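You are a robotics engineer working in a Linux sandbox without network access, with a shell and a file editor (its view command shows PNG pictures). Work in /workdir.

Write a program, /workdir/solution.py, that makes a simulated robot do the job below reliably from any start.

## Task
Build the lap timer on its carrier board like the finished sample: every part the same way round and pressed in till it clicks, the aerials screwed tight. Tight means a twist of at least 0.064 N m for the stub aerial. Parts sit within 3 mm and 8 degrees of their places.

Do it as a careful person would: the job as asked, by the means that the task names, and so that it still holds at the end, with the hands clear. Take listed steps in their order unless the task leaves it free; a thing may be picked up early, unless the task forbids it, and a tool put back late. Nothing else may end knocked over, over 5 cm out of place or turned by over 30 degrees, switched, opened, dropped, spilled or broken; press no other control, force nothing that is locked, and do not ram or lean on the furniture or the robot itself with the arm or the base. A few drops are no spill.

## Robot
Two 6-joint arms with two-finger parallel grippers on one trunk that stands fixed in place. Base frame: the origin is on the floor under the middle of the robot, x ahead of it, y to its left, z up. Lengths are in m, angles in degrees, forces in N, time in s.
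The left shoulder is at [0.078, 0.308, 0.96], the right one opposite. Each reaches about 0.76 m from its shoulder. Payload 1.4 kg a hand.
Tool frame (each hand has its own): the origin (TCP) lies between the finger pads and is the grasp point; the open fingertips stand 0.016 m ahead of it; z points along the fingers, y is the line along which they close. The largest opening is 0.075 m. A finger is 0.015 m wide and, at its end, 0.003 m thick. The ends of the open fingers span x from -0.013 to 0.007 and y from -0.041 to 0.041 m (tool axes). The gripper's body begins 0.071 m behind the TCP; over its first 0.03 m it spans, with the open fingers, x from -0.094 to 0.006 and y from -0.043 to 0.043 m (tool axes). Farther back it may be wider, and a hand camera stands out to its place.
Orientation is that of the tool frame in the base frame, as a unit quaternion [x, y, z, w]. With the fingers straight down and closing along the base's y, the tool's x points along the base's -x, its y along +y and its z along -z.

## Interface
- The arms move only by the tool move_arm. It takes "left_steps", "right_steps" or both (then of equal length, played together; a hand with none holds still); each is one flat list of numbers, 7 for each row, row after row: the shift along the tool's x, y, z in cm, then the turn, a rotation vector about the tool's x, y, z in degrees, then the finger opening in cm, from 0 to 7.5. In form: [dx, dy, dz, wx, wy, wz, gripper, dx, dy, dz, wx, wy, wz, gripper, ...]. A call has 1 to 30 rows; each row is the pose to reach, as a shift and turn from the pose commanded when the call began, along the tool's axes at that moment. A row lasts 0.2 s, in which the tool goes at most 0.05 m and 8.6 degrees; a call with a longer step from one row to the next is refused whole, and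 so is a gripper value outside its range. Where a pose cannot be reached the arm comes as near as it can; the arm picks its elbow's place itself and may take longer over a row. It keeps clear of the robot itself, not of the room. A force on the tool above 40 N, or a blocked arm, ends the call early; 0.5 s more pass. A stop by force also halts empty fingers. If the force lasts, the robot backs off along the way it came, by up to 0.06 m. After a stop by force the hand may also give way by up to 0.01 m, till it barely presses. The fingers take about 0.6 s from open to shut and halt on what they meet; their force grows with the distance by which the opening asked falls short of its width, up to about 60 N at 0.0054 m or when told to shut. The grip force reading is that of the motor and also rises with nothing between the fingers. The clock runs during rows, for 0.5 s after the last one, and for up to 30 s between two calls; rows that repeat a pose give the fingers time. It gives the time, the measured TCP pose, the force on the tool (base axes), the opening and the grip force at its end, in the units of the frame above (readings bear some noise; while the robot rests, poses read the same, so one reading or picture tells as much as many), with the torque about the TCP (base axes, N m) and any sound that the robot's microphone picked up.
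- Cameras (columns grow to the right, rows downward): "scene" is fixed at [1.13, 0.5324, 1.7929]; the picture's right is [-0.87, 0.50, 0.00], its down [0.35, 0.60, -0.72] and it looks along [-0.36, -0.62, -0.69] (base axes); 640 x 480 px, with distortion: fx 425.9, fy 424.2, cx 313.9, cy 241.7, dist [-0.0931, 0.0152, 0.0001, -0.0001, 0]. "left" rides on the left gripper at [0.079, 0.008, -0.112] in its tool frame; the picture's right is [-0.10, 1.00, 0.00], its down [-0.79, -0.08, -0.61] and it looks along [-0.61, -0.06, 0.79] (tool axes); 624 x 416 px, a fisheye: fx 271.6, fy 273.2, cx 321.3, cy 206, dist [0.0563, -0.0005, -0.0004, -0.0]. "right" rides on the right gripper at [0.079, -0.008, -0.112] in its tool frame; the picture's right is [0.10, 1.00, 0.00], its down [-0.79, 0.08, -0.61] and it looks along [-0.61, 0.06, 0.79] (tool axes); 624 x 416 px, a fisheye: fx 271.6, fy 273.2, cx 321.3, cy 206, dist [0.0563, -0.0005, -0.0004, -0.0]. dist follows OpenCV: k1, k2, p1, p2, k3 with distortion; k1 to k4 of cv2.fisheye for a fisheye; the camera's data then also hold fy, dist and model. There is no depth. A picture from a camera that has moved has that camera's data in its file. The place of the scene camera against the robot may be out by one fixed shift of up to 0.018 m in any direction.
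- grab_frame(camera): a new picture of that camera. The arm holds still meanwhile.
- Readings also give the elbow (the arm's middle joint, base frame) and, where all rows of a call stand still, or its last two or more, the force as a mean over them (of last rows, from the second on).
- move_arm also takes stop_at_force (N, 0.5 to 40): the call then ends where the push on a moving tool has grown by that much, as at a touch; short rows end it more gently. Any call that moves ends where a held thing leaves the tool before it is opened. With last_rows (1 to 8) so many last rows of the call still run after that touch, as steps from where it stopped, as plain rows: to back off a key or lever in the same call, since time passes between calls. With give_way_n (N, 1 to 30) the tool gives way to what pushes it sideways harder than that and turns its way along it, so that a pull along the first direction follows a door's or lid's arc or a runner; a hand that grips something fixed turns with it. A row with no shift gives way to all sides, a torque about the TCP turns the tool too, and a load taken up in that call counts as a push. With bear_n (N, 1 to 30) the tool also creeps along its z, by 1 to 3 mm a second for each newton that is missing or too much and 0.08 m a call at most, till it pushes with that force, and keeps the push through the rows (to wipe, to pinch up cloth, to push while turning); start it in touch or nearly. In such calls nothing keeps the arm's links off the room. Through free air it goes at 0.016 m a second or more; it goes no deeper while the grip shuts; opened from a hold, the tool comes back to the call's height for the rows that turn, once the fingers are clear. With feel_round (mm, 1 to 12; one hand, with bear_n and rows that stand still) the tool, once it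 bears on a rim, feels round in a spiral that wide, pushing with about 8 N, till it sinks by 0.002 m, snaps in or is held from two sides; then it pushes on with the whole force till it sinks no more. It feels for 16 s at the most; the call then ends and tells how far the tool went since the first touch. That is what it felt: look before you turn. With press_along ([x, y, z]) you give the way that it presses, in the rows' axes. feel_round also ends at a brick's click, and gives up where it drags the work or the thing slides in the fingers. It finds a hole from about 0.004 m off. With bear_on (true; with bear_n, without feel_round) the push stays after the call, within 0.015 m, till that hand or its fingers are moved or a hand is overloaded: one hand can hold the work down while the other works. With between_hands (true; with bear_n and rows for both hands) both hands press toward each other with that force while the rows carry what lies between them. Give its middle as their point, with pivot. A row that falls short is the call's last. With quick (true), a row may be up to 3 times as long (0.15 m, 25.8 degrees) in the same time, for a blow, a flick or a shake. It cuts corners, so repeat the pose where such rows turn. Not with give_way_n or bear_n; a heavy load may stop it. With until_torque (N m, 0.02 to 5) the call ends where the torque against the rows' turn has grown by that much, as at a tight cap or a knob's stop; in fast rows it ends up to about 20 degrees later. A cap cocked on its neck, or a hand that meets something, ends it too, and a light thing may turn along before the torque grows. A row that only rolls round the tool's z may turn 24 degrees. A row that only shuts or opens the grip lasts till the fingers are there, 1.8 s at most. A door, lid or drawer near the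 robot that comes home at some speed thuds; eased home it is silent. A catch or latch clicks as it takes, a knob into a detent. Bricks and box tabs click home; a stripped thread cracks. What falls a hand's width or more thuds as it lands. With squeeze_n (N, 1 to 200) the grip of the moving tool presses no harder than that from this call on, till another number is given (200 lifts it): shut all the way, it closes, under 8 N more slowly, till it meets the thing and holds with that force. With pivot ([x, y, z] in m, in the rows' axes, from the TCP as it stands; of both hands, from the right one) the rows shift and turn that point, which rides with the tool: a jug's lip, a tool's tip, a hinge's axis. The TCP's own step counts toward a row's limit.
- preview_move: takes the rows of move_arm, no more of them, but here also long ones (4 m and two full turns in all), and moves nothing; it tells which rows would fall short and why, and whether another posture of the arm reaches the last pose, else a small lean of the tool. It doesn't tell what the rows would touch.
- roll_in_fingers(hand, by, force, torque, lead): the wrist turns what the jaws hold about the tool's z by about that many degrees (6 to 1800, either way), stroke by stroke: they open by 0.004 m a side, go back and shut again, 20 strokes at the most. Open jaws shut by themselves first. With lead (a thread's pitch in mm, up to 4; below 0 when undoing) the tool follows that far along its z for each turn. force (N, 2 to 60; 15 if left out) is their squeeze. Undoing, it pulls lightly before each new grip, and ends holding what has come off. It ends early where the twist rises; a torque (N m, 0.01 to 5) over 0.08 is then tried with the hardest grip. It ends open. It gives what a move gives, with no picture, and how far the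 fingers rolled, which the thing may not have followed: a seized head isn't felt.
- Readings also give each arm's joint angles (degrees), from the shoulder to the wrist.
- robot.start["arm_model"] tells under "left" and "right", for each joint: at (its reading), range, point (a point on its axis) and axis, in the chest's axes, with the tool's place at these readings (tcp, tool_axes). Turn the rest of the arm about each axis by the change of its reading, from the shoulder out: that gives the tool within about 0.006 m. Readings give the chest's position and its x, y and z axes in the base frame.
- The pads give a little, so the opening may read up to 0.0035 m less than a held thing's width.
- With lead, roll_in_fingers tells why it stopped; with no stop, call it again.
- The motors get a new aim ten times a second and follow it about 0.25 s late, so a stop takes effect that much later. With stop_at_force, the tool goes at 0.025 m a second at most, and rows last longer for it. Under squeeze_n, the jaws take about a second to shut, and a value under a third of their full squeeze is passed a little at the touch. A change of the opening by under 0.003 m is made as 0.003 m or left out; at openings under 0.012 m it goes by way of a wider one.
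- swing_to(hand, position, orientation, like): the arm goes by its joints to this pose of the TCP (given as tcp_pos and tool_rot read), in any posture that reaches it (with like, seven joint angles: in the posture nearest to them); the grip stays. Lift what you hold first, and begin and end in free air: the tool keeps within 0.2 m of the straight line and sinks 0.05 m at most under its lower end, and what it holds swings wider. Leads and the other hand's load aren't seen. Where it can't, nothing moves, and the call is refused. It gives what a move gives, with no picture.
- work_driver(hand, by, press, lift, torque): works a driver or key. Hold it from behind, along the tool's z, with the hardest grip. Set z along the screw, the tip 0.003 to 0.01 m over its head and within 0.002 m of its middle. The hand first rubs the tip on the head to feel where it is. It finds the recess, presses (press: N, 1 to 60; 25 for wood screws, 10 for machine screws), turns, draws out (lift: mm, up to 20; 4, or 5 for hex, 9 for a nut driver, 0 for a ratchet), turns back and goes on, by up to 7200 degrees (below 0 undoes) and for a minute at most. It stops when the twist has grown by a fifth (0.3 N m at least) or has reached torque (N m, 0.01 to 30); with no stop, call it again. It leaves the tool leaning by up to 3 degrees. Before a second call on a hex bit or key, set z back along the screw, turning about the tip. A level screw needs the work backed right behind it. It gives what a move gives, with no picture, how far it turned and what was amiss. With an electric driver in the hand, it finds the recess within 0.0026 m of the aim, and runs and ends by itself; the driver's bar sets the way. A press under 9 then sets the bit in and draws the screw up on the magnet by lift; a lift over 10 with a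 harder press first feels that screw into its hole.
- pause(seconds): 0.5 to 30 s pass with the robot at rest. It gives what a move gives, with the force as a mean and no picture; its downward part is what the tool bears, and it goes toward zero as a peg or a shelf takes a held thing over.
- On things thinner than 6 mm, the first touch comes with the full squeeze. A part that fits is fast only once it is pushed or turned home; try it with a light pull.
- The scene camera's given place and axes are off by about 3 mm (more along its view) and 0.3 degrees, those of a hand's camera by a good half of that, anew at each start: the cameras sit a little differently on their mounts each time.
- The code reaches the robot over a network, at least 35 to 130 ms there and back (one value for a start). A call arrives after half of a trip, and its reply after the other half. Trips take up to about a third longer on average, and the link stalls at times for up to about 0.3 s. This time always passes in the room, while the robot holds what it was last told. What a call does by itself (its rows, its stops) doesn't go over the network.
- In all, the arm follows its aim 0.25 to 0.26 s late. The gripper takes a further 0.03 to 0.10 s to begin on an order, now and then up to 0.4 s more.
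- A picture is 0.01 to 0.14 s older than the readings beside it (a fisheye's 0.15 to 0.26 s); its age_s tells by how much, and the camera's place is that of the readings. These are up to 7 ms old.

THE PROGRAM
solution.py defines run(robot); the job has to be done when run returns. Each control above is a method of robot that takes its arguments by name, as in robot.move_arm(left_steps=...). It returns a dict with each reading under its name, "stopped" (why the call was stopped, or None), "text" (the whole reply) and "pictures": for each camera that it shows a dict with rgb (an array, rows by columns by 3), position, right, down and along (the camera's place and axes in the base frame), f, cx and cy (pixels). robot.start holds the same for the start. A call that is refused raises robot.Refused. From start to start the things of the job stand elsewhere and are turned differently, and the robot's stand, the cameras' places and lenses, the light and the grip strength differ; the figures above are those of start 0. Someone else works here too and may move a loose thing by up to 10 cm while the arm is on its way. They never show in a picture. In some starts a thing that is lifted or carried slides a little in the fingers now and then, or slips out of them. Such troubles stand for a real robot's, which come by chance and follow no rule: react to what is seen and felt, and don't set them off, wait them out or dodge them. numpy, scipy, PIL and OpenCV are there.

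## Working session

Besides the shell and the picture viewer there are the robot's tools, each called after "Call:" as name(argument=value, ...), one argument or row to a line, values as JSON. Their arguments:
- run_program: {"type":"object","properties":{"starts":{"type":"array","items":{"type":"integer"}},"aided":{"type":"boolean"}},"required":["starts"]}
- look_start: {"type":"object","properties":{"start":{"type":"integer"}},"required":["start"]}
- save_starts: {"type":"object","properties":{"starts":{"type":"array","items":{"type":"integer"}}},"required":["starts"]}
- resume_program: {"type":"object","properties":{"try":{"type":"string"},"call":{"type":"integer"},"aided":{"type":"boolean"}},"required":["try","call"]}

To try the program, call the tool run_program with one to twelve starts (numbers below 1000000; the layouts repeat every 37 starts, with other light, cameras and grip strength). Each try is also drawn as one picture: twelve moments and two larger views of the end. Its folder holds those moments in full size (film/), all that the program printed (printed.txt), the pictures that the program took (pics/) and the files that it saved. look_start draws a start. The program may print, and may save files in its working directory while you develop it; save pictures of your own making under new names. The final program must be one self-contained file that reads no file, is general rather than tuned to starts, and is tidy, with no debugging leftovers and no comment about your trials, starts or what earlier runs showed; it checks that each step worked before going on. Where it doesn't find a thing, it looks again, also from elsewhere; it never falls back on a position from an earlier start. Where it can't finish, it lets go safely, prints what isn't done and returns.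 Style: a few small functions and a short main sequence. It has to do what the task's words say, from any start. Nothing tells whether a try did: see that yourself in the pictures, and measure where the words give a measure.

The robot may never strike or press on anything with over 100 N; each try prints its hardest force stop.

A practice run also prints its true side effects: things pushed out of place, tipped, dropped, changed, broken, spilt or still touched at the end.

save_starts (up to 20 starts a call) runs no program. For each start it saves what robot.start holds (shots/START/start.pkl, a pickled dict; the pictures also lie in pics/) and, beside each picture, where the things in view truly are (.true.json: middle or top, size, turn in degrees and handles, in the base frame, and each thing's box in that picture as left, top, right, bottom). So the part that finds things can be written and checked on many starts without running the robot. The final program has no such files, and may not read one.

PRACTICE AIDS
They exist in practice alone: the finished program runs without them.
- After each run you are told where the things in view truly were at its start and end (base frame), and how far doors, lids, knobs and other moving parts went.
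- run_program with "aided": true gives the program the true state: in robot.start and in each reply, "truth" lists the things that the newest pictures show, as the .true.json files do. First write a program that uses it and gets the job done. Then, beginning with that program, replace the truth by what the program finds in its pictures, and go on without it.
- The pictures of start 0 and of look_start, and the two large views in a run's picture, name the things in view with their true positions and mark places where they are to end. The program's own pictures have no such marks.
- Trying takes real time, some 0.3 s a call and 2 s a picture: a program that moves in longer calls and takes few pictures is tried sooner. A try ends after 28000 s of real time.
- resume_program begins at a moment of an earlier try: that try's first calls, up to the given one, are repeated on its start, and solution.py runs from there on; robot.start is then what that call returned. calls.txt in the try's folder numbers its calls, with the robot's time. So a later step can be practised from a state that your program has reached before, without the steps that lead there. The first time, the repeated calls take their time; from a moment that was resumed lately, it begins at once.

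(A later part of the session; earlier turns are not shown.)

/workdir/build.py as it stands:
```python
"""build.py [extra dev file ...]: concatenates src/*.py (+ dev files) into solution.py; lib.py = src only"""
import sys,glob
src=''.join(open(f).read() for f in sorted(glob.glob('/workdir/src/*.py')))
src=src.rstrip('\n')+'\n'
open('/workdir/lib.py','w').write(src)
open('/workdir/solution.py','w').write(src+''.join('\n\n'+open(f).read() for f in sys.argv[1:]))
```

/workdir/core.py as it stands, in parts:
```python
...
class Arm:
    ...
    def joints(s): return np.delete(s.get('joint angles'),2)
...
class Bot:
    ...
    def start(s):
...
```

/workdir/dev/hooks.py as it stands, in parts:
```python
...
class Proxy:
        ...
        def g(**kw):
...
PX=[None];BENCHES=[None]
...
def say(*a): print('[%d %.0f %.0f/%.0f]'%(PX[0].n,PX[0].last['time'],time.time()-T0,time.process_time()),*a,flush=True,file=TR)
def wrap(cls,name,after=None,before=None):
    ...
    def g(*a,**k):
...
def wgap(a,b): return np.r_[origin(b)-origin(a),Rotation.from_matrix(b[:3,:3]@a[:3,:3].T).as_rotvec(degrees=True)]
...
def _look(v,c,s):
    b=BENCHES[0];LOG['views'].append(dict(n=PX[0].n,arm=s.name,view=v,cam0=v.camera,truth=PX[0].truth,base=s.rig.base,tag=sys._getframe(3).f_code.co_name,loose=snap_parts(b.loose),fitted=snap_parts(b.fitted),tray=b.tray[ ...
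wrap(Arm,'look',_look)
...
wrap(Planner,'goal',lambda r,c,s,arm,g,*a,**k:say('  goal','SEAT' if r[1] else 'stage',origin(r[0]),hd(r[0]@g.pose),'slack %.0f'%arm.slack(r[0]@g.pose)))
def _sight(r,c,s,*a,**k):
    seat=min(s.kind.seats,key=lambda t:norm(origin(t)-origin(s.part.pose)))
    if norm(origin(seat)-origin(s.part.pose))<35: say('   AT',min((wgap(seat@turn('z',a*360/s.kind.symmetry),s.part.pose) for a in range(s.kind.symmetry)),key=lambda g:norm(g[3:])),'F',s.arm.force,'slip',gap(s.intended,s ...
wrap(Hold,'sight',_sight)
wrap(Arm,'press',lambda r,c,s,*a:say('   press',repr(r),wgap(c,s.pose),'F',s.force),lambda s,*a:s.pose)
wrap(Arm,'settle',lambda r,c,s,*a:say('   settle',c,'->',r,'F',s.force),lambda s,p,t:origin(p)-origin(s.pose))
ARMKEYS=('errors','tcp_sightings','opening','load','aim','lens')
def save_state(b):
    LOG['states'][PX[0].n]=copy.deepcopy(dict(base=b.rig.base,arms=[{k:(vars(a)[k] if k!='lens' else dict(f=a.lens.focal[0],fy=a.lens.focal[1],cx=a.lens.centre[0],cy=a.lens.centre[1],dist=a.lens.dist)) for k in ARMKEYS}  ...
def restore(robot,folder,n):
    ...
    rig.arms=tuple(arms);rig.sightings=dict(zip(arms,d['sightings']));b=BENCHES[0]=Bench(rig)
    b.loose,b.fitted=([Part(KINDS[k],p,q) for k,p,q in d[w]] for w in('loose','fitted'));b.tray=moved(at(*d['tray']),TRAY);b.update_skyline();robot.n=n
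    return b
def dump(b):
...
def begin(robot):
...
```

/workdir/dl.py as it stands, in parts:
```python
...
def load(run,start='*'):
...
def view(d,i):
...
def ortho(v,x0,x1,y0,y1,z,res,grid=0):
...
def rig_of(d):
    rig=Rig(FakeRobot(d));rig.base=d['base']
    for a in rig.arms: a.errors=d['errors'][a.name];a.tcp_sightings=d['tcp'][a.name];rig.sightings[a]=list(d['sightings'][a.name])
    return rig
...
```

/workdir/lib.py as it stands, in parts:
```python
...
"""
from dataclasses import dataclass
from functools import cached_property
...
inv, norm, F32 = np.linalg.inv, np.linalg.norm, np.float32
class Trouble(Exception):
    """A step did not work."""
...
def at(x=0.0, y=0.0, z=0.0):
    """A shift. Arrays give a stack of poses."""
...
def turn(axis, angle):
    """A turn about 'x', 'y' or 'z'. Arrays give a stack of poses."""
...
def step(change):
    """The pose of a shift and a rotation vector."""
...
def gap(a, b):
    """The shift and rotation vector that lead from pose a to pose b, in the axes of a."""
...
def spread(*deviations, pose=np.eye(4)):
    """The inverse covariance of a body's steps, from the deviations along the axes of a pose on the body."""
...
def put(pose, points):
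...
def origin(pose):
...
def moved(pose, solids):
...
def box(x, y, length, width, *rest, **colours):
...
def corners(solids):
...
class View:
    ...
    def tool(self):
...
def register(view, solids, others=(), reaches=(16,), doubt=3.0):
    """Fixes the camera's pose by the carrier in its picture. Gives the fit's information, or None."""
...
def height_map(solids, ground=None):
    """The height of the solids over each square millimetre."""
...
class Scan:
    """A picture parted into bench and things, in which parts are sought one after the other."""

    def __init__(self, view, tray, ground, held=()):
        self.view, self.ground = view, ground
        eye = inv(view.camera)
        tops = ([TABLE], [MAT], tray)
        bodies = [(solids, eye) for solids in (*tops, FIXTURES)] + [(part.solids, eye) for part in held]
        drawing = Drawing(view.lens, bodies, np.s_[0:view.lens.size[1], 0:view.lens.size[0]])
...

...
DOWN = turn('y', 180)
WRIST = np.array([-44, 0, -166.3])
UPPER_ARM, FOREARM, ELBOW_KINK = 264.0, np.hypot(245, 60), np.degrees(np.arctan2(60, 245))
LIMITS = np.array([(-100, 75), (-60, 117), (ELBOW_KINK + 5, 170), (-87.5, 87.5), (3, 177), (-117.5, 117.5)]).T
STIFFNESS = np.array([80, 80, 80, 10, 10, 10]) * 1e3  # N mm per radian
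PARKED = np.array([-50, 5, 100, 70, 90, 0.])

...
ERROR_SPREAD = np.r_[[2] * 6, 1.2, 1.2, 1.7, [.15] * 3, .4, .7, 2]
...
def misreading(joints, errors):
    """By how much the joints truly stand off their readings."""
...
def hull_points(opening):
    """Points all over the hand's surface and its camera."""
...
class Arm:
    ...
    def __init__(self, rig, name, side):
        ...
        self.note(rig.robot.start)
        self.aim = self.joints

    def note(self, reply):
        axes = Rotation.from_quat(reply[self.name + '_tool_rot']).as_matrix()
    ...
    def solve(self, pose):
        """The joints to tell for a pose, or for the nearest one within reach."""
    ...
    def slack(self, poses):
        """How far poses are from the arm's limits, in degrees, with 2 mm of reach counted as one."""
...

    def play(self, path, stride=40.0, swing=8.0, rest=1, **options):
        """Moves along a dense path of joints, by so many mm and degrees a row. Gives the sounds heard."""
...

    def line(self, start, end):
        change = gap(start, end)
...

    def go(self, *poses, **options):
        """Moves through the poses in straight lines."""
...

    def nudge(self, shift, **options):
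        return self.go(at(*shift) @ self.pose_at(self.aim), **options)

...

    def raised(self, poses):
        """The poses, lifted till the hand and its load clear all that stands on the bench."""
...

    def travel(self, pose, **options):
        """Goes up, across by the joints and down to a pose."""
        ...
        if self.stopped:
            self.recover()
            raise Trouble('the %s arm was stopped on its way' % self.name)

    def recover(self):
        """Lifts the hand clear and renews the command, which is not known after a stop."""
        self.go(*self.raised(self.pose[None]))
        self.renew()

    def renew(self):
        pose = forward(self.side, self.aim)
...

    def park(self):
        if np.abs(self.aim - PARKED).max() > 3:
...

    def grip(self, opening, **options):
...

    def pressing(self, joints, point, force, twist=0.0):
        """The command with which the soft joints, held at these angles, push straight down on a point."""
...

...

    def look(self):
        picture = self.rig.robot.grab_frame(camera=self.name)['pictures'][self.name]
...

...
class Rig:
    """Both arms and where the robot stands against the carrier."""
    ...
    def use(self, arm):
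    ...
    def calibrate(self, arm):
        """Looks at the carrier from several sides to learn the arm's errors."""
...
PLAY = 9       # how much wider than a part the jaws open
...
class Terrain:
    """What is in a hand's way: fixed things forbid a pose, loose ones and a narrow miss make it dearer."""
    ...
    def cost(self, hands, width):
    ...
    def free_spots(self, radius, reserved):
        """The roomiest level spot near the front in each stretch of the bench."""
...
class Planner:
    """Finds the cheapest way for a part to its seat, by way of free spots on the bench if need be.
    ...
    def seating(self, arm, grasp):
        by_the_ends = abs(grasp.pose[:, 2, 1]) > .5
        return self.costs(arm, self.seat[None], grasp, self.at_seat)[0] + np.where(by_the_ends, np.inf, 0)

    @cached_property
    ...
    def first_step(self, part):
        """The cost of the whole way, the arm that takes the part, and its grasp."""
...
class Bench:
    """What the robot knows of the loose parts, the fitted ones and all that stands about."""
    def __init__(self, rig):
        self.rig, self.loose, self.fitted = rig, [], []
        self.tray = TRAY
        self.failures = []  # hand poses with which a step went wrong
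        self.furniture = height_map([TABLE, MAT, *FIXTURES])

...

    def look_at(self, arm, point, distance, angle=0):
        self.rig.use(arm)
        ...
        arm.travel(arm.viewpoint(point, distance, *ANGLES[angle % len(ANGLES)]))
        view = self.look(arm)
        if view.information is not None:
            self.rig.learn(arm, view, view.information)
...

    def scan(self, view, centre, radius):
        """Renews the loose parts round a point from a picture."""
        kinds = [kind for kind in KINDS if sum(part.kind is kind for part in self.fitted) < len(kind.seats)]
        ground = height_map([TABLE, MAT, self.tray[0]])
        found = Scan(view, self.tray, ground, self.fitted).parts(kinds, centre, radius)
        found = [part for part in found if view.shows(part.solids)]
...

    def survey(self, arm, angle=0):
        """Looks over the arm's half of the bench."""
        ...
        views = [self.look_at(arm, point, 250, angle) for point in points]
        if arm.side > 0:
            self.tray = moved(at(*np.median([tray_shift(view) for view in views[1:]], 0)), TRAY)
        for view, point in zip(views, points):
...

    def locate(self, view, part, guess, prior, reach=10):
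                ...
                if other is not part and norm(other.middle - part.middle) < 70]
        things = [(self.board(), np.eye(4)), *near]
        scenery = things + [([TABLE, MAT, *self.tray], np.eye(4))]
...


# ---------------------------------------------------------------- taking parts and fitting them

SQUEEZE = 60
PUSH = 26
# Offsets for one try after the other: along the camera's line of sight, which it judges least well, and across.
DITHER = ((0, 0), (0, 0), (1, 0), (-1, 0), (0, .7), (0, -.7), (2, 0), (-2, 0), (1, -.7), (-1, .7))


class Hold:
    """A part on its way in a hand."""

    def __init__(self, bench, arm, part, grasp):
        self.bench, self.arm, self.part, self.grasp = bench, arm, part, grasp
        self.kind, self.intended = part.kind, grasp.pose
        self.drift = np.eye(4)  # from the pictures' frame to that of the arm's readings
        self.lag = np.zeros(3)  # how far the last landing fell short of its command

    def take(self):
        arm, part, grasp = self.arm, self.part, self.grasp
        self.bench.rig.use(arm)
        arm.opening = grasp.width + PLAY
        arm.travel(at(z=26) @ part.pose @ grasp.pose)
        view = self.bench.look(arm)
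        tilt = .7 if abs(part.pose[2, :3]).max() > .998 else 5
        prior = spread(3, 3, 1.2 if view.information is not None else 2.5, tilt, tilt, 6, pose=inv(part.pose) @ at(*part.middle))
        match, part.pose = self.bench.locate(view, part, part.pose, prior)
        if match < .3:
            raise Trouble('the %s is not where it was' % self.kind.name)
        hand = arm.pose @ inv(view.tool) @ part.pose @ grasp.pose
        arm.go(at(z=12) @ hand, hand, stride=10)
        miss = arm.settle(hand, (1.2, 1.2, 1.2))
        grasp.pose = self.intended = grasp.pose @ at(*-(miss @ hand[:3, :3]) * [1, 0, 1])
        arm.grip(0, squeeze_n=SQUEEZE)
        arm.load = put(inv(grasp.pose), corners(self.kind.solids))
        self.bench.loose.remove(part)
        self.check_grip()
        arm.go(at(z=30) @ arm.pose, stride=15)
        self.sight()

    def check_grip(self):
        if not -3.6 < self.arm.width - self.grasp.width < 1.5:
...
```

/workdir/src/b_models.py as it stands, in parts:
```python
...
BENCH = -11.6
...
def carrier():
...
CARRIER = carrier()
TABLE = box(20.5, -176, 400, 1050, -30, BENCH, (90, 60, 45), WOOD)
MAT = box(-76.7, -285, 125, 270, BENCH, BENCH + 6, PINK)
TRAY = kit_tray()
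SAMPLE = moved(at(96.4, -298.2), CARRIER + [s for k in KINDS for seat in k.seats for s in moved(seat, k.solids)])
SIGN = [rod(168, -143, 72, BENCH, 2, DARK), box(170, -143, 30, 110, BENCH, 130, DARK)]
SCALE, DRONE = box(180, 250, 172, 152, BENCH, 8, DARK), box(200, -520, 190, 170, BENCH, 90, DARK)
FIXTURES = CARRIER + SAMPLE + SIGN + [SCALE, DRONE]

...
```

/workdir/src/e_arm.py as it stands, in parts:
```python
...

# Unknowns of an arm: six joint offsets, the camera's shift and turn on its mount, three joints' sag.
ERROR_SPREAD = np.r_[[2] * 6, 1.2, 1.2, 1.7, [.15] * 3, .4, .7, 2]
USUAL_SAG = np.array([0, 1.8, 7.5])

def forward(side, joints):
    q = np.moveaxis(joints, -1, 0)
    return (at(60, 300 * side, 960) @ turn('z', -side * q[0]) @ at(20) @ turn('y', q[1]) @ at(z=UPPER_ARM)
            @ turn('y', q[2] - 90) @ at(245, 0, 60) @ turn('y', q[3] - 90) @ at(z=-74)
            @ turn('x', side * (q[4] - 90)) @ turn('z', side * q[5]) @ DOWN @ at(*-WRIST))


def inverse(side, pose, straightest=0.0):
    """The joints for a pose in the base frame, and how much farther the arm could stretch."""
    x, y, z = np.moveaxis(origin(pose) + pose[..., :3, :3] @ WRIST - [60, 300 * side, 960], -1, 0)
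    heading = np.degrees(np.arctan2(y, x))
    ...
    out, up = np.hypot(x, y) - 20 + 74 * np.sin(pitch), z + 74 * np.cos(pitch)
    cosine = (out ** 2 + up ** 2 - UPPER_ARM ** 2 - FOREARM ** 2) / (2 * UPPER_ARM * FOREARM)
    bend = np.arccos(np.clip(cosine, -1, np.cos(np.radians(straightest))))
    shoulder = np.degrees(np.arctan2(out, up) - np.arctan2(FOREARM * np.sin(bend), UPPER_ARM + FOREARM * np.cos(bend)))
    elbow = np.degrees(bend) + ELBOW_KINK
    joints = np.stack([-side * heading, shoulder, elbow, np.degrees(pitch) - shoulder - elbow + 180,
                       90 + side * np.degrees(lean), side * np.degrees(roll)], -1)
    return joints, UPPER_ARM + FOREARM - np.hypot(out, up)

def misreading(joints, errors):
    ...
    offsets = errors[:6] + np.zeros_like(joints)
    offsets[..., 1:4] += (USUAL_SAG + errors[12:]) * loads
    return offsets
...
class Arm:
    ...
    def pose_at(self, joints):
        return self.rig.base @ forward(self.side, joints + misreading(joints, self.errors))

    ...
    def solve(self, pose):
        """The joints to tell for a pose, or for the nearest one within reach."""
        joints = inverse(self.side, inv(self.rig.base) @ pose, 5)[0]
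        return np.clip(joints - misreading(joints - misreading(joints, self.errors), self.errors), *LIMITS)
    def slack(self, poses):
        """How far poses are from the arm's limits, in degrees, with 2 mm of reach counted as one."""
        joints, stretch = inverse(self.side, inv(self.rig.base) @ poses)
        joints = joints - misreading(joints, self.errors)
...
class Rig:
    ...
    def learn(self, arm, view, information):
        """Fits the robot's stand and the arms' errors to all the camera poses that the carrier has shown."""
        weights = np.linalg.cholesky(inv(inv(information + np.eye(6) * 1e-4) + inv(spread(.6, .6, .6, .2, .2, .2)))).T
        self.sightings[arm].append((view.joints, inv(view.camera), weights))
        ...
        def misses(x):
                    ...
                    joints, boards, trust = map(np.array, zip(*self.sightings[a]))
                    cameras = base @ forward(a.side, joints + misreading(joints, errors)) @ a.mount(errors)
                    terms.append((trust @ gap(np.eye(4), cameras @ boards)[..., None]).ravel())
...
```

```bash
cd /workdir && export OMP_NUM_THREADS=1 OPENBLAS_NUM_THREADS=1 && cat > t2.py <<'E'
from dl import *
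from multiprocessing import Pool
TB={1:(500,0),2:(450,-50),5:(500,150),14:(650,50),21:(550,0),34:(600,-50)}
R=pickle.load(open('/tmp/regs.pkl','rb'))
def mount(side,e): return at(78.9,7.7*side,-112.3)@turn('z',90+5.6*side)@turn('x',-37.75)@step(e[6:12])
def fw(side,joints,l):
    q=np.moveaxis(joints,-1,0)
    return (at(60,300*side,960)@turn('z',-side*q[0])@at(20)@turn('y',q[1])@at(z=UPPER_ARM+l[0])@turn('y',q[2]-90)@at(245+l[1],0,60)@turn('y',q[3]-90)@at(z=-74)@turn('x',side*(q[4]-90))@turn('z',side*q[5])@DOWN@at(*-WRIST))
def fit(a):
    s,L,useS,floor=a;D=[]
    for arm,side in(('right',-1),('left',1)):
        O=[o for o in R[s][0] if o[1]==arm and (o[2]=='C' or useS and 7<=o[0]<10)]
        q=np.array([o[3] for o in O]);B=inv(np.array([o[4] for o in O]));W=np.array([np.linalg.cholesky(inv(inv(o[5]+np.eye(6)*1e-4)+inv(spread(*[floor*3]*3,*[floor]*3)))).T for o in O])
        D.append((side,q,B,W,np.median(R[s][1][arm],0),np.array([o[2]=='S' for o in O])))
    def cam(x,k,q):
        e=x[6+17*k:23+17*k];side=D[k][0];return turn('z',x[2])@at(-x[0],-x[1],-771.6)@fw(side,q+misreading(q,e[:15]),e[15:]*L)@mount(side,e)
    def f(x):
        T=[x[2:3]/.25,x[3:6]/[3,3,.3]]
        for k,(side,q,B,W,tcp,S) in enumerate(D):
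            e=x[6+17*k:23+17*k];g=gap(np.eye(4),cam(x,k,q)@B)
            g[S]-=np.r_[x[3:5],0,0,0,x[5]]
            T+=[(W@g[...,None]).ravel(),e[:15]/ERROR_SPREAD,e[15:],(origin(inv(mount(side,e)))-tcp)/[.15,.3,.8]]
        return np.concatenate(T)
    r=least_squares(f,np.r_[TB[s],np.zeros(38)],method='lm');x=r.x
    P=[gap(at(96,-298),cam(x,0,o[3])@inv(o[4])@at(96,-298))[:3] for o in R[s][0] if o[2]=='S']
    return f'{a} cost {2*r.cost:.0f} base {(x[:3]-[*TB[s],0]).round(1)} S {x[3:6].round(1)} spread {np.ptp(P,0).round(0)} last {P[-3].round(0)}'
for r in Pool(2).imap(fit,[(s,L,u,fl) for L,u,fl in((0,0,.2),(5,0,.2),(5,1,.2),(5,1,.4)) for s in TB]): print(r)
E
python t2.py
```

```text
(1, 0, 0, 0.2) cost 143 base [ 2.   1.4 -0.2] S [-0.  0. -0.] spread [4. 3. 4.] last [-0. -5. -4.]
(2, 0, 0, 0.2) cost 226 base [  1.8 -11.2   1.4] S [-0. -0.  0.] spread [8. 6. 5.] last [-5. -7. -5.]
(5, 0, 0, 0.2) cost 189 base [ 6.6 -7.2  0.9] S [-0. -0. -0.] spread [ 9. 10.  4.] last [-6. -8. -2.]
(14, 0, 0, 0.2) cost 130 base [  1.1 -10.    0.8] S [-0.  0.  0.] spread [9. 4. 7.] last [-1. -4. -3.]
(21, 0, 0, 0.2) cost 193 base [-6.4 -9.7  1. ] S [ 0.  0. -0.] spread [10. 11.  6.] last [ -4. -12.  -4.]
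(34, 0, 0, 0.2) cost 174 base [  4.7 -13.5   1. ] S [0. 0. 0.] spread [5. 6. 7.] last [-1. -7. -3.]
(1, 5, 0, 0.2) cost 119 base [-3.6  0.6 -0.1] S [-0. -0. -0.] spread [2. 3. 4.] last [ 2.  0. -5.]
(2, 5, 0, 0.2) cost 169 base [-4.5 -5.6  0.9] S [-0.  0. -0.] spread [4. 3. 5.] last [-1. -4. -5.]
(5, 5, 0, 0.2) cost 153 base [-0.1 -4.1  0.5] S [-0.  0.  0.] spread [8. 7. 4.] last [-5. -6. -3.]
(14, 5, 0, 0.2) cost 98 base [-3.9 -1.9  0.2] S [0. 0. 0.] spread [10.  4.  6.] last [ 0. -4. -3.]
(21, 5, 0, 0.2) cost 167 base [-12.7  -6.2   0.7] S [-0.  0.  0.] spread [8. 8. 6.] last [-2. -9. -4.]
(34, 5, 0, 0.2) cost 158 base [  0.2 -11.7   0.9] S [-0. -0. -0.] spread [4. 3. 7.] last [ 1. -4. -4.]
(1, 5, 1, 0.2) cost 177 base [-2.8  1.9 -0.2] S [ 1.1 -1.   0.1] spread [2. 2. 2.] last [ 2. -1. -3.]
(2, 5, 1, 0.2) cost 299 base [-6.3 -5.1  1. ] S [ 1.  -2.4  0.1] spread [2. 2. 2.] last [ 2. -2. -3.]
(5, 5, 1, 0.2) cost 303 base [-1.1 -4.8  0.6] S [-0.8 -2.  -0.1] spread [7. 5. 5.] last [-4. -5.  0.]
(14, 5, 1, 0.2) cost 208 base [-7.  -2.4  0.4] S [ 2.  -1.1  0. ] spread [9. 2. 6.] last [ 1. -2. -3.]
(21, 5, 1, 0.2) cost 252 base [-16.3  -8.8   1. ] S [ 0.2 -2.3 -0. ] spread [7. 4. 4.] last [-0. -4. -3.]
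(34, 5, 1, 0.2) cost 235 base [ -1.8 -11.2   1. ] S [ 1.5 -2.3  0.1] spread [4. 3. 5.] last [ 3. -2. -3.]
(1, 5, 1, 0.4) cost 61 base [-2.   0.6 -0. ] S [ 0.9 -0.8  0. ] spread [2. 2. 2.] last [ 2. -1. -3.]
(2, 5, 1, 0.4) cost 115 base [-7.1 -2.4  0.6] S [ 1.1 -2.6 -0. ] spread [2. 2. 2.] last [ 1. -3. -2.]
(5, 5, 1, 0.4) cost 117 base [-1.6 -3.5  0.3] S [-1.  -2.2 -0.1] spread [7. 6. 5.] last [-5. -5.  1.]
(14, 5, 1, 0.4) cost 79 base [-6.1 -1.4  0.2] S [ 1.3 -1.5  0. ] spread [9. 3. 7.] last [ 1. -2. -3.]
(21, 5, 1, 0.4) cost 91 base [-16.9  -5.2   0.5] S [-0.2 -2.9 -0. ] spread [7. 5. 4.] last [-1. -6. -3.]
(34, 5, 1, 0.4) cost 87 base [-2.1 -7.2  0.5] S [ 1.1 -2.8  0.1] spread [4. 3. 5.] last [ 2. -3. -3.]
```

```bash
cd /workdir && export OMP_NUM_THREADS=1 OPENBLAS_NUM_THREADS=1 && python - <<'E'
s=open('src/e_arm.py').read()
def rep(a,b,n=1):
    global s
    assert s.count(a)>=1,a
    s=s.replace(a,b)
rep("""# Unknowns of an arm: six joint offsets, the camera's shift and turn on its mount, three joints' sag.
ERROR_SPREAD = np.r_[[2] * 6, 1.2, 1.2, 1.7, [.15] * 3, .4, .7, 2]""","""# Unknowns of an arm: six joint offsets, the camera's shift and turn on its mount, three joints' sag, two links' lengths.
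ERROR_SPREAD = np.r_[1.2, [2] * 5, 1.2, 1.2, 1.7, [.15] * 3, .4, .7, 2, 4, 4]""")
rep("""def forward(side, joints):
    q = np.moveaxis(joints, -1, 0)
    return (at(60, 300 * side, 960) @ turn('z', -side * q[0]) @ at(20) @ turn('y', q[1]) @ at(z=UPPER_ARM)
            @ turn('y', q[2] - 90) @ at(245, 0, 60) @ turn('y', q[3] - 90) @ at(z=-74)
            @ turn('x', side * (q[4] - 90)) @ turn('z', side * q[5]) @ DOWN @ at(*-WRIST))


def inverse(side, pose, straightest=0.0):
    \"\"\"The joints for a pose in the base frame, and how much farther the arm could stretch.\"\"\"
""","""def forward(side, joints, longer=(0, 0)):
    q = np.moveaxis(joints, -1, 0)
    return (at(60, 300 * side, 960) @ turn('z', -side * q[0]) @ at(20) @ turn('y', q[1]) @ at(z=UPPER_ARM + longer[0])
            @ turn('y', q[2] - 90 - ELBOW_KINK) @ at(FOREARM + longer[1]) @ turn('y', q[3] - 90 + ELBOW_KINK) @ at(z=-74)
            @ turn('x', side * (q[4] - 90)) @ turn('z', side * q[5]) @ DOWN @ at(*-WRIST))


def inverse(side, pose, longer=(0, 0)):
    \"\"\"The joints for a pose in the base frame, and how much farther the arm could stretch.\"\"\"
    upper, fore = UPPER_ARM + longer[0], FOREARM + longer[1]
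""")
rep("""    cosine = (out ** 2 + up ** 2 - UPPER_ARM ** 2 - FOREARM ** 2) / (2 * UPPER_ARM * FOREARM)
    bend = np.arccos(np.clip(cosine, -1, np.cos(np.radians(straightest))))
    shoulder = np.degrees(np.arctan2(out, up) - np.arctan2(FOREARM * np.sin(bend), UPPER_ARM + FOREARM * np.cos(bend)))
""","""    bend = np.arccos(np.clip((out ** 2 + up ** 2 - upper ** 2 - fore ** 2) / (2 * upper * fore), -1, .996))
    shoulder = np.degrees(np.arctan2(out, up) - np.arctan2(fore * np.sin(bend), upper + fore * np.cos(bend)))
""")
rep("return joints, UPPER_ARM + FOREARM - np.hypot(out, up)","return joints, upper + fore - np.hypot(out, up)")
rep("(USUAL_SAG + errors[12:]) * loads","(USUAL_SAG + errors[12:15]) * loads")
rep("forward(self.side, joints + misreading(joints, self.errors))","forward(self.side, joints + misreading(joints, self.errors), self.errors[15:])")
rep("inverse(self.side, inv(self.rig.base) @ pose, 5)[0]","inverse(self.side, inv(self.rig.base) @ pose, self.errors[15:])[0]")
rep("inverse(self.side, inv(self.rig.base) @ poses)","inverse(self.side, inv(self.rig.base) @ poses, self.errors[15:])")
rep("base @ forward(a.side, joints + misreading(joints, errors)) @ a.mount(errors)","base @ forward(a.side, joints + misreading(joints, errors), errors[15:]) @ a.mount(errors)")
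rep("inv(spread(.6, .6, .6, .2, .2, .2))","inv(spread(.9, .9, .9, .3, .3, .3))")
open('src/e_arm.py','w').write(s)
s=open('src/b_models.py').read()
rep("at(96.4, -298.2)","at(97.4, -300.2, -1.5)")
open('src/b_models.py','w').write(s)
s=open('dl.py').read()
rep("a.errors=d['errors'][a.name];","a.errors=np.r_[d['errors'][a.name],0,0][:17];")
open('dl.py','w').write(s)
E
python build.py; cat > t1.py <<'E'
from dl import *
from multiprocessing import Pool
R=pickle.load(open('/tmp/regs.pkl','rb'))
def one(s):
    d=load(21,s);rig=rig_of(d);rig.base=locate_carrier(rig.robot.start['pictures']['scene'])
    for arm in rig.arms: rig.sightings[arm]=[]
    for i,name,T,q,c,I in R[s][0]:
        if T=='C' or 7<=i<10:
            v=view(d,i);v.camera=c if T=='C' else at(1,-2,-1.5)@c;rig.learn(rig.arms[name=='left'],v,I)
    out=[]
    for i,x in enumerate(d['views']):
        arm=rig.arms[x['arm']=='left'];v=view(d,i);v.mount=arm.mount(arm.errors);v.camera=arm.pose_at(v.joints)@v.mount
        if -170<v.tool[1,3]: register(v,CARRIER)
        out.append((s,i,v.camera,v.mount,rig.base))
    print(s,inv(rig.base)[:2,3],len(out))
    return out
if __name__=='__main__':
    A=sum(Pool(2).map(one,[1,2,5,14,21,34]),[]);pickle.dump(A,open('cams.pkl','wb'))
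E
python t1.py; cat > t2.py <<'E'
from dl import *
A=pickle.load(open('cams.pkl','rb'));ims=[]
def outline(im,sol,x1,y1,res,col):
    for s in sol:
        h=cv2.convexHull(np.c_[(y1-s.corners[:,1])/res,(x1-s.corners[:,0])/res].astype(np.float32)*16).astype(np.int32);cv2.polylines(im,[h],True,col,1,cv2.LINE_AA,4)
for s,i,c,m,_ in A:
    if s in(1,14,34) and i in(8,):
        v=view(load(21,s),i);v.camera=c;im=ortho(v,-200,60,-480,-120,BENCH+6,.8);outline(im,[MAT,TABLE],60,-120,.8,(255,0,0));ims.append(im)
for s,i,c,m,_ in A:
    if s in(1,14,34) and i in(18,):
        v=view(load(21,s),i);v.camera=c;im=ortho(v,-180,80,20,380,BENCH+10,.8);outline(im,TRAY,80,380,.8,(255,0,0));ims.append(im)
mont(ims,3)
E
python t2.py
```

```text
1 [498.51   1.8 ] 23
5 [497.56 146.52] 23
34 [597.63 -59.57] 23
2 [442.77 -53.73] 23
14 [644.29  48.45] 23
21 [532.06  -6.24] 23
```

View /workdir/v/m.png

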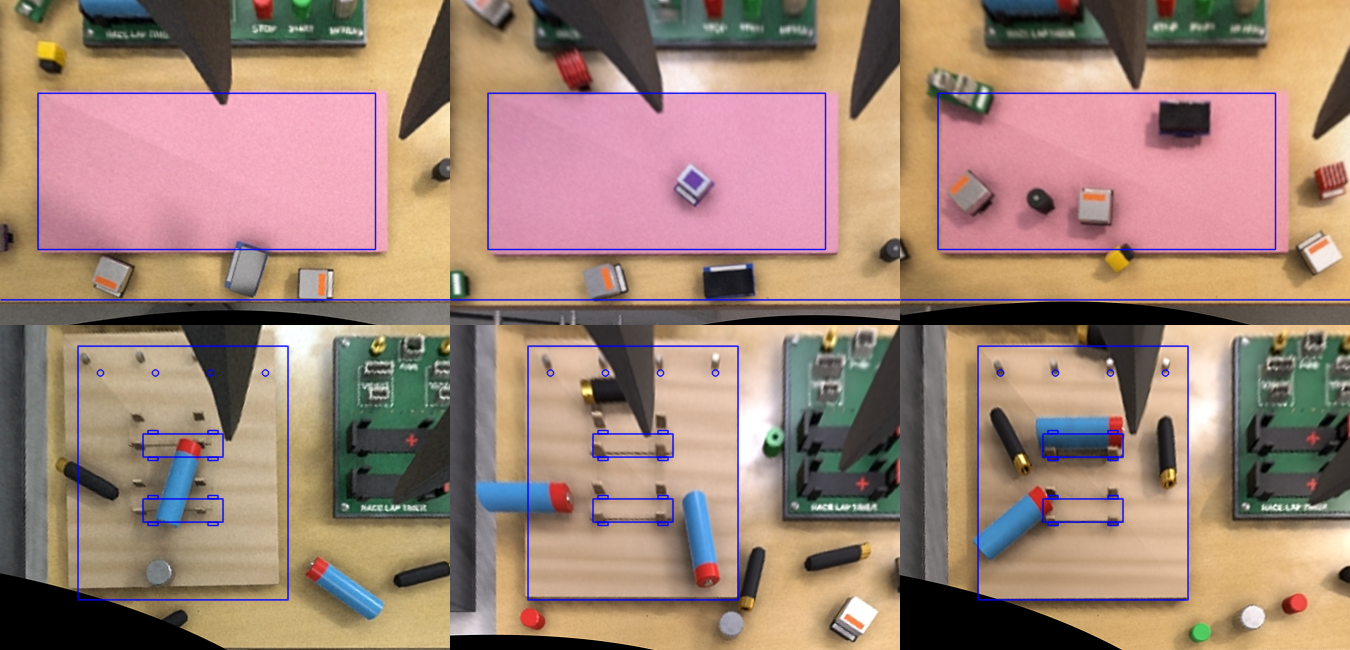

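```bash
cd /workdir && export OMP_NUM_THREADS=1 OPENBLAS_NUM_THREADS=1 && python - <<'E'
def edit(f,*pairs):
    s=open(f).read()
    for a,b in zip(pairs[::2],pairs[1::2]):
        if isinstance(a,tuple):
            i=s.index(a[0]);j=s.index(a[1],i);s=s[:i]+b+s[j:]
        else:
            assert s.count(a)==1,(a,s.count(a));s=s.replace(a,b)
    open(f,'w').write(s)
import inspect
open('ed.py','w').write('''def edit(f,*pairs):
    s=open(f).read()
    for a,b in zip(pairs[::2],pairs[1::2]):
        if isinstance(a,tuple):
            i=s.index(a[0]);j=s.index(a[1],i) if a[1] else len(s);s=s[:i]+b+s[j:]
        else:
            assert s.count(a)==1,(a,s.count(a));s=s.replace(a,b)
    open(f,'w').write(s)
''')
edit('src/b_models.py',"box(-76.7, -285, 125, 270,","box(-77.5, -290, 128, 280,",
"FIXTURES = CARRIER + SAMPLE","FIXTURES = SAMPLE")
edit('src/d_detect.py',"def __init__(self, view, tray, ground, held=()):\n        self.view, self.ground = view, ground",
"def __init__(self, view, tray, board):\n        self.view, self.ground = view, height_map([TABLE, MAT, tray[0]])",
"[(solids, eye) for solids in (*tops, FIXTURES)] + [(part.solids, eye) for part in held]","[(solids, eye) for solids in (*tops, FIXTURES, board)]")
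edit('src/e_arm.py',
"PARKED = np","FRICTION, RUN_UP = .27, 1.0  # how far a joint lags in its direction of motion, and the way that brings this about\nLONGEST_PUSH = 180  # a command that lies farther beyond the hand counts as blocked\nPARKED = np",
"        self.aim = self.joints\n\n","        self.aim, self.lag, self.stopped = self.joints, np.zeros(6), None\n\n",
("    def play(self","    def line("),'''    def rows(self, start, path, stride, swing=8.0):
        """Spaces rows along a path of joints, by at most so many mm and degrees."""
        path = np.vstack([start, path])
        path = np.linspace(path[:-1], path[1:], 6, axis=1).reshape(-1, 6)
        poses = forward(self.side, path)
        steps = gap(poses[:-1], poses[1:])
        effort = np.r_[0, np.cumsum(np.maximum(norm(steps[:, :3], axis=1) / stride, norm(steps[:, 3:], axis=1) / swing))]
        marks = np.linspace(0, effort[-1], int(effort[-1]) + 2)[1:]
        return np.stack([np.interp(marks, effort, column) for column in path.T], 1)

    def send(self, rows, **options):
        """Plays rows of joints. Gives the sounds heard."""
        heard = ''
        for chunk in np.array_split(rows, (len(rows) + 29) // 30):
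            steps = gap(forward(self.side, self.aim), forward(self.side, chunk))
            steps = np.c_[steps[:, :3] / 10, steps[:, 3:], np.full(len(chunk), self.opening / 10)]
            reply = self.rig.robot.move_arm(**{self.name + '_steps': steps.ravel().tolist()}, **options)
            self.note(reply)
            self.aim, self.stopped = chunk[-1], reply['stopped'] or any('out of reach' in key for key in reply)
            heard += str(reply.get('heard') or '')
            if self.stopped:
                self.renew()
                break
        return heard

    def renew(self):
        """Commands the pose in which the hand is, as the command is not known after a stop."""
        self.aim = np.clip(self.joints, *LIMITS)
        pose = forward(self.side, self.aim)
        with suppress(self.rig.robot.Refused):
            self.note(self.rig.robot.swing_to(
                hand=self.name, position=(origin(pose) / 1e3).tolist(), like=np.insert(self.aim, 2, 0).tolist(),
                orientation=Rotation.from_matrix(pose[:3, :3]).as_quat().tolist()))

    def play(self, path, stride=40.0, swing=8.0, rest=1, **options):
        rows = self.rows(self.aim, path, stride, swing)
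        return self.send(np.vstack([rows, *[rows[-1]] * rest]), **options)

''',
("    def nudge(","    def raised("),'''    def lower(self, pose, height, touching=False):
        """Comes straight down to a pose, and learns by how much the joints lag there. Gives the shift that is left.

        A run-up makes every joint arrive from a known side, so that its friction acts alike each time.
        """
        path = self.solve(at(z=np.linspace(height, 0, 5)) @ pose)
        way = np.sign(path[-1] - path[0] + .1)
        path = np.clip(path + self.lag + way * FRICTION, *LIMITS)
        run_up = np.clip(path[0] - way * (RUN_UP - way * (path[-1] - path[0])).clip(0), *LIMITS)
        self.send(np.vstack([self.rows(self.aim, path[0], 15), run_up, run_up, self.rows(run_up, path, 7), path[-1]]))
        miss = origin(pose) - origin(self.pose)
        change = self.solve(at(z=-miss[2] * touching) @ pose) - self.joints
        self.lag = np.clip(self.lag + change * (.5 if touching else 1), -1.5, 1.5)
        return miss

    def hover(self, pose):
        """Travels to a pose in free air and comes down to it as it will come down to the work below."""
        self.travel(at(z=12) @ pose, rest=0)
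        self.lag = np.zeros(6)
        self.lower(pose, 12)

    def lift(self, height, stride=15):
        self.go(at(z=height) @ self.pose, stride=stride)

''',
("            self.recover()\n","    def park("),'''            self.go(*self.raised(self.pose[None]))
            raise Trouble('the %s arm was stopped on its way' % self.name)

''',
("    def pressing(","    def look("),'''    def pushing(self, joints, point, force):
        """The command with which the soft joints, held at these angles, push straight down on a point."""
        changes = self.pose_at(joints + np.eye(6) * 1e-3) @ inv(self.pose_at(joints))
        per_newton = np.degrees((point[2] - changes[:, 2] @ np.r_[point, 1]) / np.radians(1e-3) / STIFFNESS)
        commands = np.clip(joints + per_newton * np.linspace(0, force, 60)[:, None], LIMITS[0] - [0, 0, 4, 0, 0, 0], LIMITS[1])
        ahead = norm(origin(forward(self.side, commands)) - origin(forward(self.side, joints)), axis=1)
        return commands[ahead < LONGEST_PUSH][-1]

''')
edit('src/a_geometry.py',"from dataclasses import dataclass","from contextlib import suppress\nfrom dataclasses import dataclass")
edit('src/f_plan.py',
"        return self.costs(arm, self.seat[None], grasp, self.at_seat)[0] + np.where(by_the_ends, np.inf, 0)\n",
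'''        costs = self.costs(arm, self.seat[None], grasp, self.at_seat)[0] + np.where(by_the_ends, np.inf, 0)
        if self.kind is AERIAL:  # the hand needs room to turn it clockwise
            worst = np.maximum.accumulate([np.roll(costs, turns, 0) for turns in range(9)])
            costs = worst[2] + 1.5 * (worst[3:] > costs + 6).sum(0)
        return costs
''')
edit('src/g_bench.py',
("        self.tray = TRAY\n","    def look_at("),'''        self.tray, self.carrier = TRAY, np.eye(4)  # fitted parts' poses are given on the carrier
        self.failures = []  # hand poses with which a step went wrong
        self.furniture = height_map([TABLE, MAT, *FIXTURES])

    def board(self):
        return CARRIER + [solid for part in self.fitted for solid in part.solids]

    def fixed_heights(self):
        return height_map(self.tray + moved(self.carrier, self.board()), self.furniture)

    def update_skyline(self):
        heights = height_map([solid for part in self.loose for solid in part.solids], self.fixed_heights())
        self.rig.skyline = cv2.dilate(heights.clip(22), np.ones((51, 51))) + 20

    def look(self, arm, held=()):
        """A picture, placed by the carrier where that is near. Follows the carrier if it has slid."""
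        view = arm.look()
        read, others = view.camera, [(part.kind.solids, inv(self.carrier) @ part.pose) for part in held]
        distance = norm((origin(view.tool) - origin(self.carrier))[:2] / [1.3, 1])
        for reaches in ((16,), (45, 12))[:int(distance < 180) + int(distance < 110)]:
            view.camera = inv(self.carrier) @ read
            view.information = register(view, self.board(), others, reaches)
            if view.information is not None:
                x, y, _, _, _, yaw = gap(np.eye(4), read @ inv(view.camera))
                slid = gap(self.carrier, at(x, y) @ turn('z', yaw))
                if distance < 110 and norm(slid * [1, 1, 0, 0, 0, 2]) > 8:
                    self.carrier = at(x, y) @ turn('z', yaw)
                view.camera = self.carrier @ view.camera
                return view
        view.camera = read
        return view

''',
("        view = self.look(arm)\n        if view.information","    def scan("),"        return self.look(arm)\n\n",
"""        ground = height_map([TABLE, MAT, self.tray[0]])
        found = Scan(view, self.tray, ground, self.fitted).parts""","""        found = Scan(view, self.tray, moved(self.carrier, self.board())).parts""",
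"""        if arm.side > 0:
""","""        for view in views * (angle == 0):
            if view.information is None:
                view.information = register(view, SAMPLE, doubt=10)
            if view.information is not None:
                self.rig.learn(arm, view, view.information)
        if arm.side > 0:
""",
"[(self.board(), np.eye(4)), *near]","[(self.board(), self.carrier), *near]")
open('src/h_job.py','w').write('''# ---------------------------------------------------------------- taking parts and fitting them

SQUEEZE = 60
PUSH = 28
# Offsets for one try after the other: along the camera's line of sight, which it judges least well, and across.
DITHER = ((0, 0), (0, 0), (1, 0), (-1, 0), (0, .8), (0, -.8), (2, 0), (-2, 0))


class Hold:
    """A part on its way in a hand."""

    def __init__(self, bench, arm, part, grasp):
        self.bench, self.arm, self.part, self.grasp = bench, arm, part, grasp
        self.kind, self.intended = part.kind, grasp.pose
        self.drift = np.eye(4)  # from the pictures' frame to that of the arm's readings

    def take(self):
        arm, part, grasp = self.arm, self.part, self.grasp
        self.bench.rig.use(arm)
        arm.opening = grasp.width + PLAY
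        arm.hover(at(z=26) @ part.pose @ grasp.pose)
        view = self.bench.look(arm)
        tilt = .7 if abs(part.pose[2, :3]).max() > .998 else 5
        prior = spread(3, 3, 1.2 if view.information is not None else 2.5, tilt, tilt, 6, pose=inv(part.pose) @ at(*part.middle))
        match, part.pose = self.bench.locate(view, part, part.pose, prior)
        if match < .3:
            raise Trouble('the %s is not where it was' % self.kind.name)
        hand = arm.pose @ inv(view.tool) @ part.pose @ grasp.pose
        miss = arm.lower(hand, 26)
        if np.abs(miss).max() > 2:
            miss = arm.lower(hand, 26)
        grasp.pose = self.intended = grasp.pose @ at(*-(miss @ hand[:3, :3]) * [1, 0, 1])
        arm.grip(0, squeeze_n=SQUEEZE)
        arm.load = put(inv(grasp.pose), corners(self.kind.solids))
        self.bench.loose.remove(part)
        self.check_grip()
        arm.lift(30)
        self.sight()

    def check_grip(self):
        if not -3.6 < self.arm.width - self.grasp.width < 1.5:
            raise Trouble('the hand does not hold the %s squarely' % self.kind.name)

    def sight(self):
        """Measures the part in the fingers, and the hand against the carrier."""
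        arm, part = self.arm, self.part
        self.check_grip()
        part.pose = arm.pose @ inv(self.grasp.pose)
        view = self.bench.look(arm, [part])
        self.drift = arm.pose @ inv(view.tool)
        part.pose = view.tool @ inv(self.grasp.pose)
        prior = spread(2, .7, 2, 1.5, 3, 1.5, pose=self.intended @ at(z=12))
        match, part.pose = self.bench.locate(view, part, view.tool @ inv(self.intended), prior, 6)
        self.grasp.pose = inv(part.pose) @ view.tool
        return match

    def hand(self, pose):
        return self.drift @ pose @ self.grasp.pose

    def offset(self, seat):
        """The part's shift and turn from a pose on the carrier, in the carrier's axes."""
        level = self.bench.carrier @ at(*origin(seat))
        return gap(level, self.part.pose @ inv(seat) @ at(*origin(seat)))

    def let_go(self):
        self.arm.grip(self.arm.width + PLAY)
        self.arm.load = np.zeros((0, 3))
        self.arm.lift(26, 12)

    def set_down(self, pose):
        self.drift = np.eye(4)
        self.arm.hover(at(z=9) @ self.hand(pose))
        self.check_grip()
        self.arm.lower(at(z=-5) @ self.hand(pose), 16, True)
        self.let_go()
        self.part.pose = pose
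        self.bench.loose.append(self.part)

    def approach(self, mouth):
        self.drift = np.eye(4)
        self.arm.hover(at(z=7) @ self.hand(self.bench.carrier @ mouth))
        self.sight()

    def land(self, mouth):
        """Lowers the part onto a pose on the carrier till a picture shows it there, or sunk in below it."""
        for tolerance in (.6, .7, .9, 1.2):
            self.arm.lower(at(z=-1.2) @ self.hand(self.bench.carrier @ mouth), 13, True)
            self.sight()
            miss = self.offset(mouth)
            if miss[2] < -2 or norm(miss[:2]) + abs(miss[5]) * .15 * (not self.kind.round) < tolerance * (1 + (self.kind is CELL)):
                return

    def push(self, seat):
        """Pushes the part down and eases off. Tells whether it clicked."""
        arm, resting = self.arm, self.arm.joints
        seated = arm.solve(at(z=-self.offset(seat)[2]) @ arm.pose)
        heard = arm.play(arm.pushing(resting, self.drift[:3] @ np.r_[self.part.middle, 1], PUSH), 16, 5, rest=2)
        clicked = 'snap' in heard or 'click' in heard
        arm.play(seated if clicked else resting, 30, rest=0)
        return clicked

    def plug(self, seat):
        """Feels for the socket from picture to picture and pushes till the part clicks in."""
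        mouth = at(z=self.kind.rim) @ seat
        self.approach(mouth)
        sight = origin(mouth) - origin(mouth @ self.grasp.pose @ at(79, 0, -112))
        heading = turn('z', np.degrees(np.arctan2(sight[1], sight[0])))
        for offset in DITHER:
            self.land(at(*put(heading, [*offset, 0])) @ mouth)
            if self.push(seat):
                return
        raise Trouble('the %s did not click in' % self.kind.name)


def choose(bench, kind, seat):
    """The loose part of this kind that is easiest to bring to the seat, the arm for it and the grasp."""
    steps = [(part, *Planner(bench, kind, seat, part).first_step(part)) for part in bench.loose if part.kind is kind]
    return min(steps, key=lambda step: step[2].cost, default=None)


def install(bench, kind, seat):
    for attempt in range(6):
        part, arm, grasp = choose(bench, kind, bench.carrier @ seat)
        centre = part.middle
        bench.scan(bench.look_at(arm, centre, 170), centre, 60)
        part = min((p for p in bench.loose if p.kind is kind), key=lambda p: norm(p.middle - centre))
        planner = Planner(bench, kind, bench.carrier @ seat, part)
        arm, grasp = planner.first_step(part)
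        hold = Hold(bench, arm, part, grasp)
        hold.take()
        goal, seated = planner.goal(arm, grasp)
        if not seated:
            hold.set_down(goal)
            continue
        goal = seat @ inv(planner.seat) @ goal
        hold.screw(goal, planner.at_seat) if kind is AERIAL else hold.plug(goal)
        hold.sight()
        hold.let_go()
        part.pose = goal
        bench.fitted.append(part)
        bench.update_skyline()
        return


ORDER = [(FUSE, 0), (BUZZER, 0), *[(kind, row) for kind in (AERIAL, RECEIVER) for row in (1, 2, 0, 3)],
         *[(kind, 0) for kind in (POWER, DISPLAY, PROCESSOR, LOGGER, CELL)], (CELL, 1), (KNOB, 0), (START_CAP, 0), (STOP_CAP, 0)]


def run(robot):
    bench = Bench(Rig(robot))
    for arm in bench.rig.arms:
        bench.rig.calibrate(arm)
        bench.survey(arm)
    for kind, index in ORDER:
        install(bench, kind, kind.seats[index])
''')
edit('dev/hooks.py',
("def _sight(","ARMKEYS"),'''def _sight(r,c,s,*a,**k):
    seat=min(s.kind.seats,key=lambda t:norm(origin(t)-origin(s.part.pose)))
    if norm(origin(seat)-origin(s.part.pose))<35: say('   AT',min((s.offset(seat@turn('z',a*360/s.kind.symmetry)) for a in range(s.kind.symmetry)),key=lambda g:norm(g[3:])),'F',s.arm.force,'slip',gap(s.intended,s.grasp.pose),'m%.2f'%r)
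wrap(Hold,'sight',_sight)
wrap(Hold,'push',lambda r,c,s,*a:say('   push',r,wgap(c,s.arm.pose)[:3]),lambda s,*a:s.arm.pose)
wrap(Arm,'play',lambda r,c,s,p,*a,**k:say('   pressed',repr(r),wgap(c,s.pose)[:3],'F',s.force) if k.get('rest')==2 else 0,lambda s,*a,**k:s.pose)
wrap(Arm,'lower',lambda r,c,s,p,h,t=False:say('   lower',h,int(t),r,'lag',(s.lag*10),'F',s.force))
wrap(Bench,'look',lambda r,c,s,*a:say('   CARRIER',gap(np.eye(4),s.carrier)) if c is not s.carrier else 0,lambda s,*a:s.carrier)
''',
"'load','aim',","'load','aim','lag','stopped',",
"tag=sys._getframe(3).f_code.co_name,","carrier=b.carrier,",
"sightings=[b.rig.sightings[a] for a in b.rig.arms],","sightings=[b.rig.sightings[a] for a in b.rig.arms],carrier=b.carrier,failures=b.failures,",
"b.update_skyline();robot.n=n","b.carrier=d['carrier'];b.failures=d['failures'];b.update_skyline();robot.n=n")
open('dev/x1.py','w').write('''def truth_near(b,p):
    T=[t for t in PX[0].truth or [] if t['name']==p.kind.name]
    t=min(T,key=lambda t:norm(put(b.rig.base,np.multiply(t['centre'],1e3))-p.middle),default=None)
    return t and (t['centre'],t['yaw'],t['tilt'])
def screw(self,seat,terrain):
    arm,b=self.arm,self.bench
    mouth=at(z=self.kind.rim)@seat
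    self.approach(mouth);self.land(mouth)
    say('   T',truth_near(b,self.part))
    yaws=-np.arange(0,125,5.);hands=b.carrier@seat@turn('z',yaws)@self.grasp.pose
    free=(terrain.cost(hands,13)<12)&(arm.slack(hands)>2);free[:4]=True;yaws=yaws[:np.argmin(np.r_[free,False])]
    say('   STROKE',yaws[-1])
    sq=[10,15,20][START%3];fz=[3,5][START%2];total=0
    for n in range(22):
        z=self.offset(seat)[2];poses=b.carrier@at(z=z)@seat@turn('z',yaws)
        q=arm.solve(self.hand(poses));pt=origin(self.drift@poses[0])
        cmd=np.array([arm.pushing(x,pt,fz) for x in q])
        arm.play(cmd[0],16,5,rest=0,squeeze_n=sq)
        h=arm.play(cmd,40,7,rest=0);total+=-yaws[-1]
        lever=(origin(arm.pose)-pt)/1e3
        say('   TURN',n,total,repr(h),'lag',wgap(arm.pose,self.hand(poses[-1])),'F',arm.force,'Mz %.3f'%(arm.torque+np.cross(lever,arm.force))[2],'w%.1f'%arm.width)
        arm.play(q[-1],30,rest=0);d,g=self.drift,self.grasp.pose
        self.grasp.pose=g;self.sight();say('   T',truth_near(b,self.part),'carrier',wgap(np.eye(4),self.drift))
        zz=self.offset(seat)[2];self.drift,self.grasp.pose=d,self.intended
        if total>1300: break
        arm.grip(13+PLAY);arm.play(q[::-1],40,8,rest=0)
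        arm.lower(self.hand(b.carrier@at(z=zz)@seat),8);arm.grip(0,squeeze_n=sq);self.sight()
Hold.screw=screw
def which(robot):
    import glob
    for f in glob.glob('/workdir/shots/*/start.pkl'):
        if pickle.load(open(f,'rb'))['right_tcp_pos']==robot.start['right_tcp_pos']: return int(f.split('/')[-2])
    return 0
def main(robot):
    global START
    START=which(robot);b=begin(robot)
    todo=[(AERIAL,2)] if START in(1,2,21,34,5) else [(POWER,0),(DISPLAY,0),(PROCESSOR,0),(LOGGER,0)] if START in(0,7,9) else [(KNOB,0),(START_CAP,0),(STOP_CAP,0),(BUZZER,0)]
    for kind,i in todo:
        try: install(b,kind,kind.seats[i])
        except Exception as e:
            say(traceback.format_exc()[-500:] if not isinstance(e,Trouble) else 'TROUBLE %s'%e)
            for arm in b.rig.arms:
                if arm.opening==0:
                    if kind is AERIAL: return
                    arm.lift(30)
                    x,y,z=min(Terrain(b.fixed_heights(),b.loose).free_spots(25,False),key=lambda s:abs(s[1]-arm.pose[1,3]))
                    h=arm.pose.copy();h[:3,3]=0;h=at(x,y,z+1-min(put(h,np.r_[arm.load,hull_points(20)])[:,2]))@h;arm.travel(h);arm.grip(70);arm.load=np.zeros((0,3));arm.lift(30)
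''')
E
python build.py dev/hooks.py dev/x1.py && python -m pyflakes lib.py 2>/dev/null; python -c "import lib"; cat boards.json | head -c 900
```

```text
{"0": [0.556, -0.008000000000000007], "1": [0.506, -0.014000000000000012], "2": [0.43999999999999995, -0.05399999999999999], "3": [0.494, 0.10000000000000003], "4": [0.496, 0.03600000000000003], "5": [0.498, 0.14], "6": [0.494, 0.08000000000000002], "7": [0.61, 0.038000000000000034], "8": [0.556, -0.0040000000000000036], "9": [0.44999999999999996, 0.07800000000000001], "10": [0.6, -0.006000000000000005], "11": [0.602, 0.15200000000000002], "12": [0.61, 0.03600000000000003], "13": [0.494, -0.064], "14": [0.6599999999999999, 0.04200000000000004], "15": [0.596, 0.04800000000000004], "16": [0.586, 0.08200000000000002], "17": [0.596, -0.010000000000000009], "18": [0.508, 0.04999999999999999], "19": [0.44999999999999996, 0.14600000000000002], "20": [0.602, -0.0040000000000000036], "21": [0.556, -0.019999999999999962], "22": [0.542, 0.040000000000000036], "23": [0.604, -0.02799999999999997], "2
```

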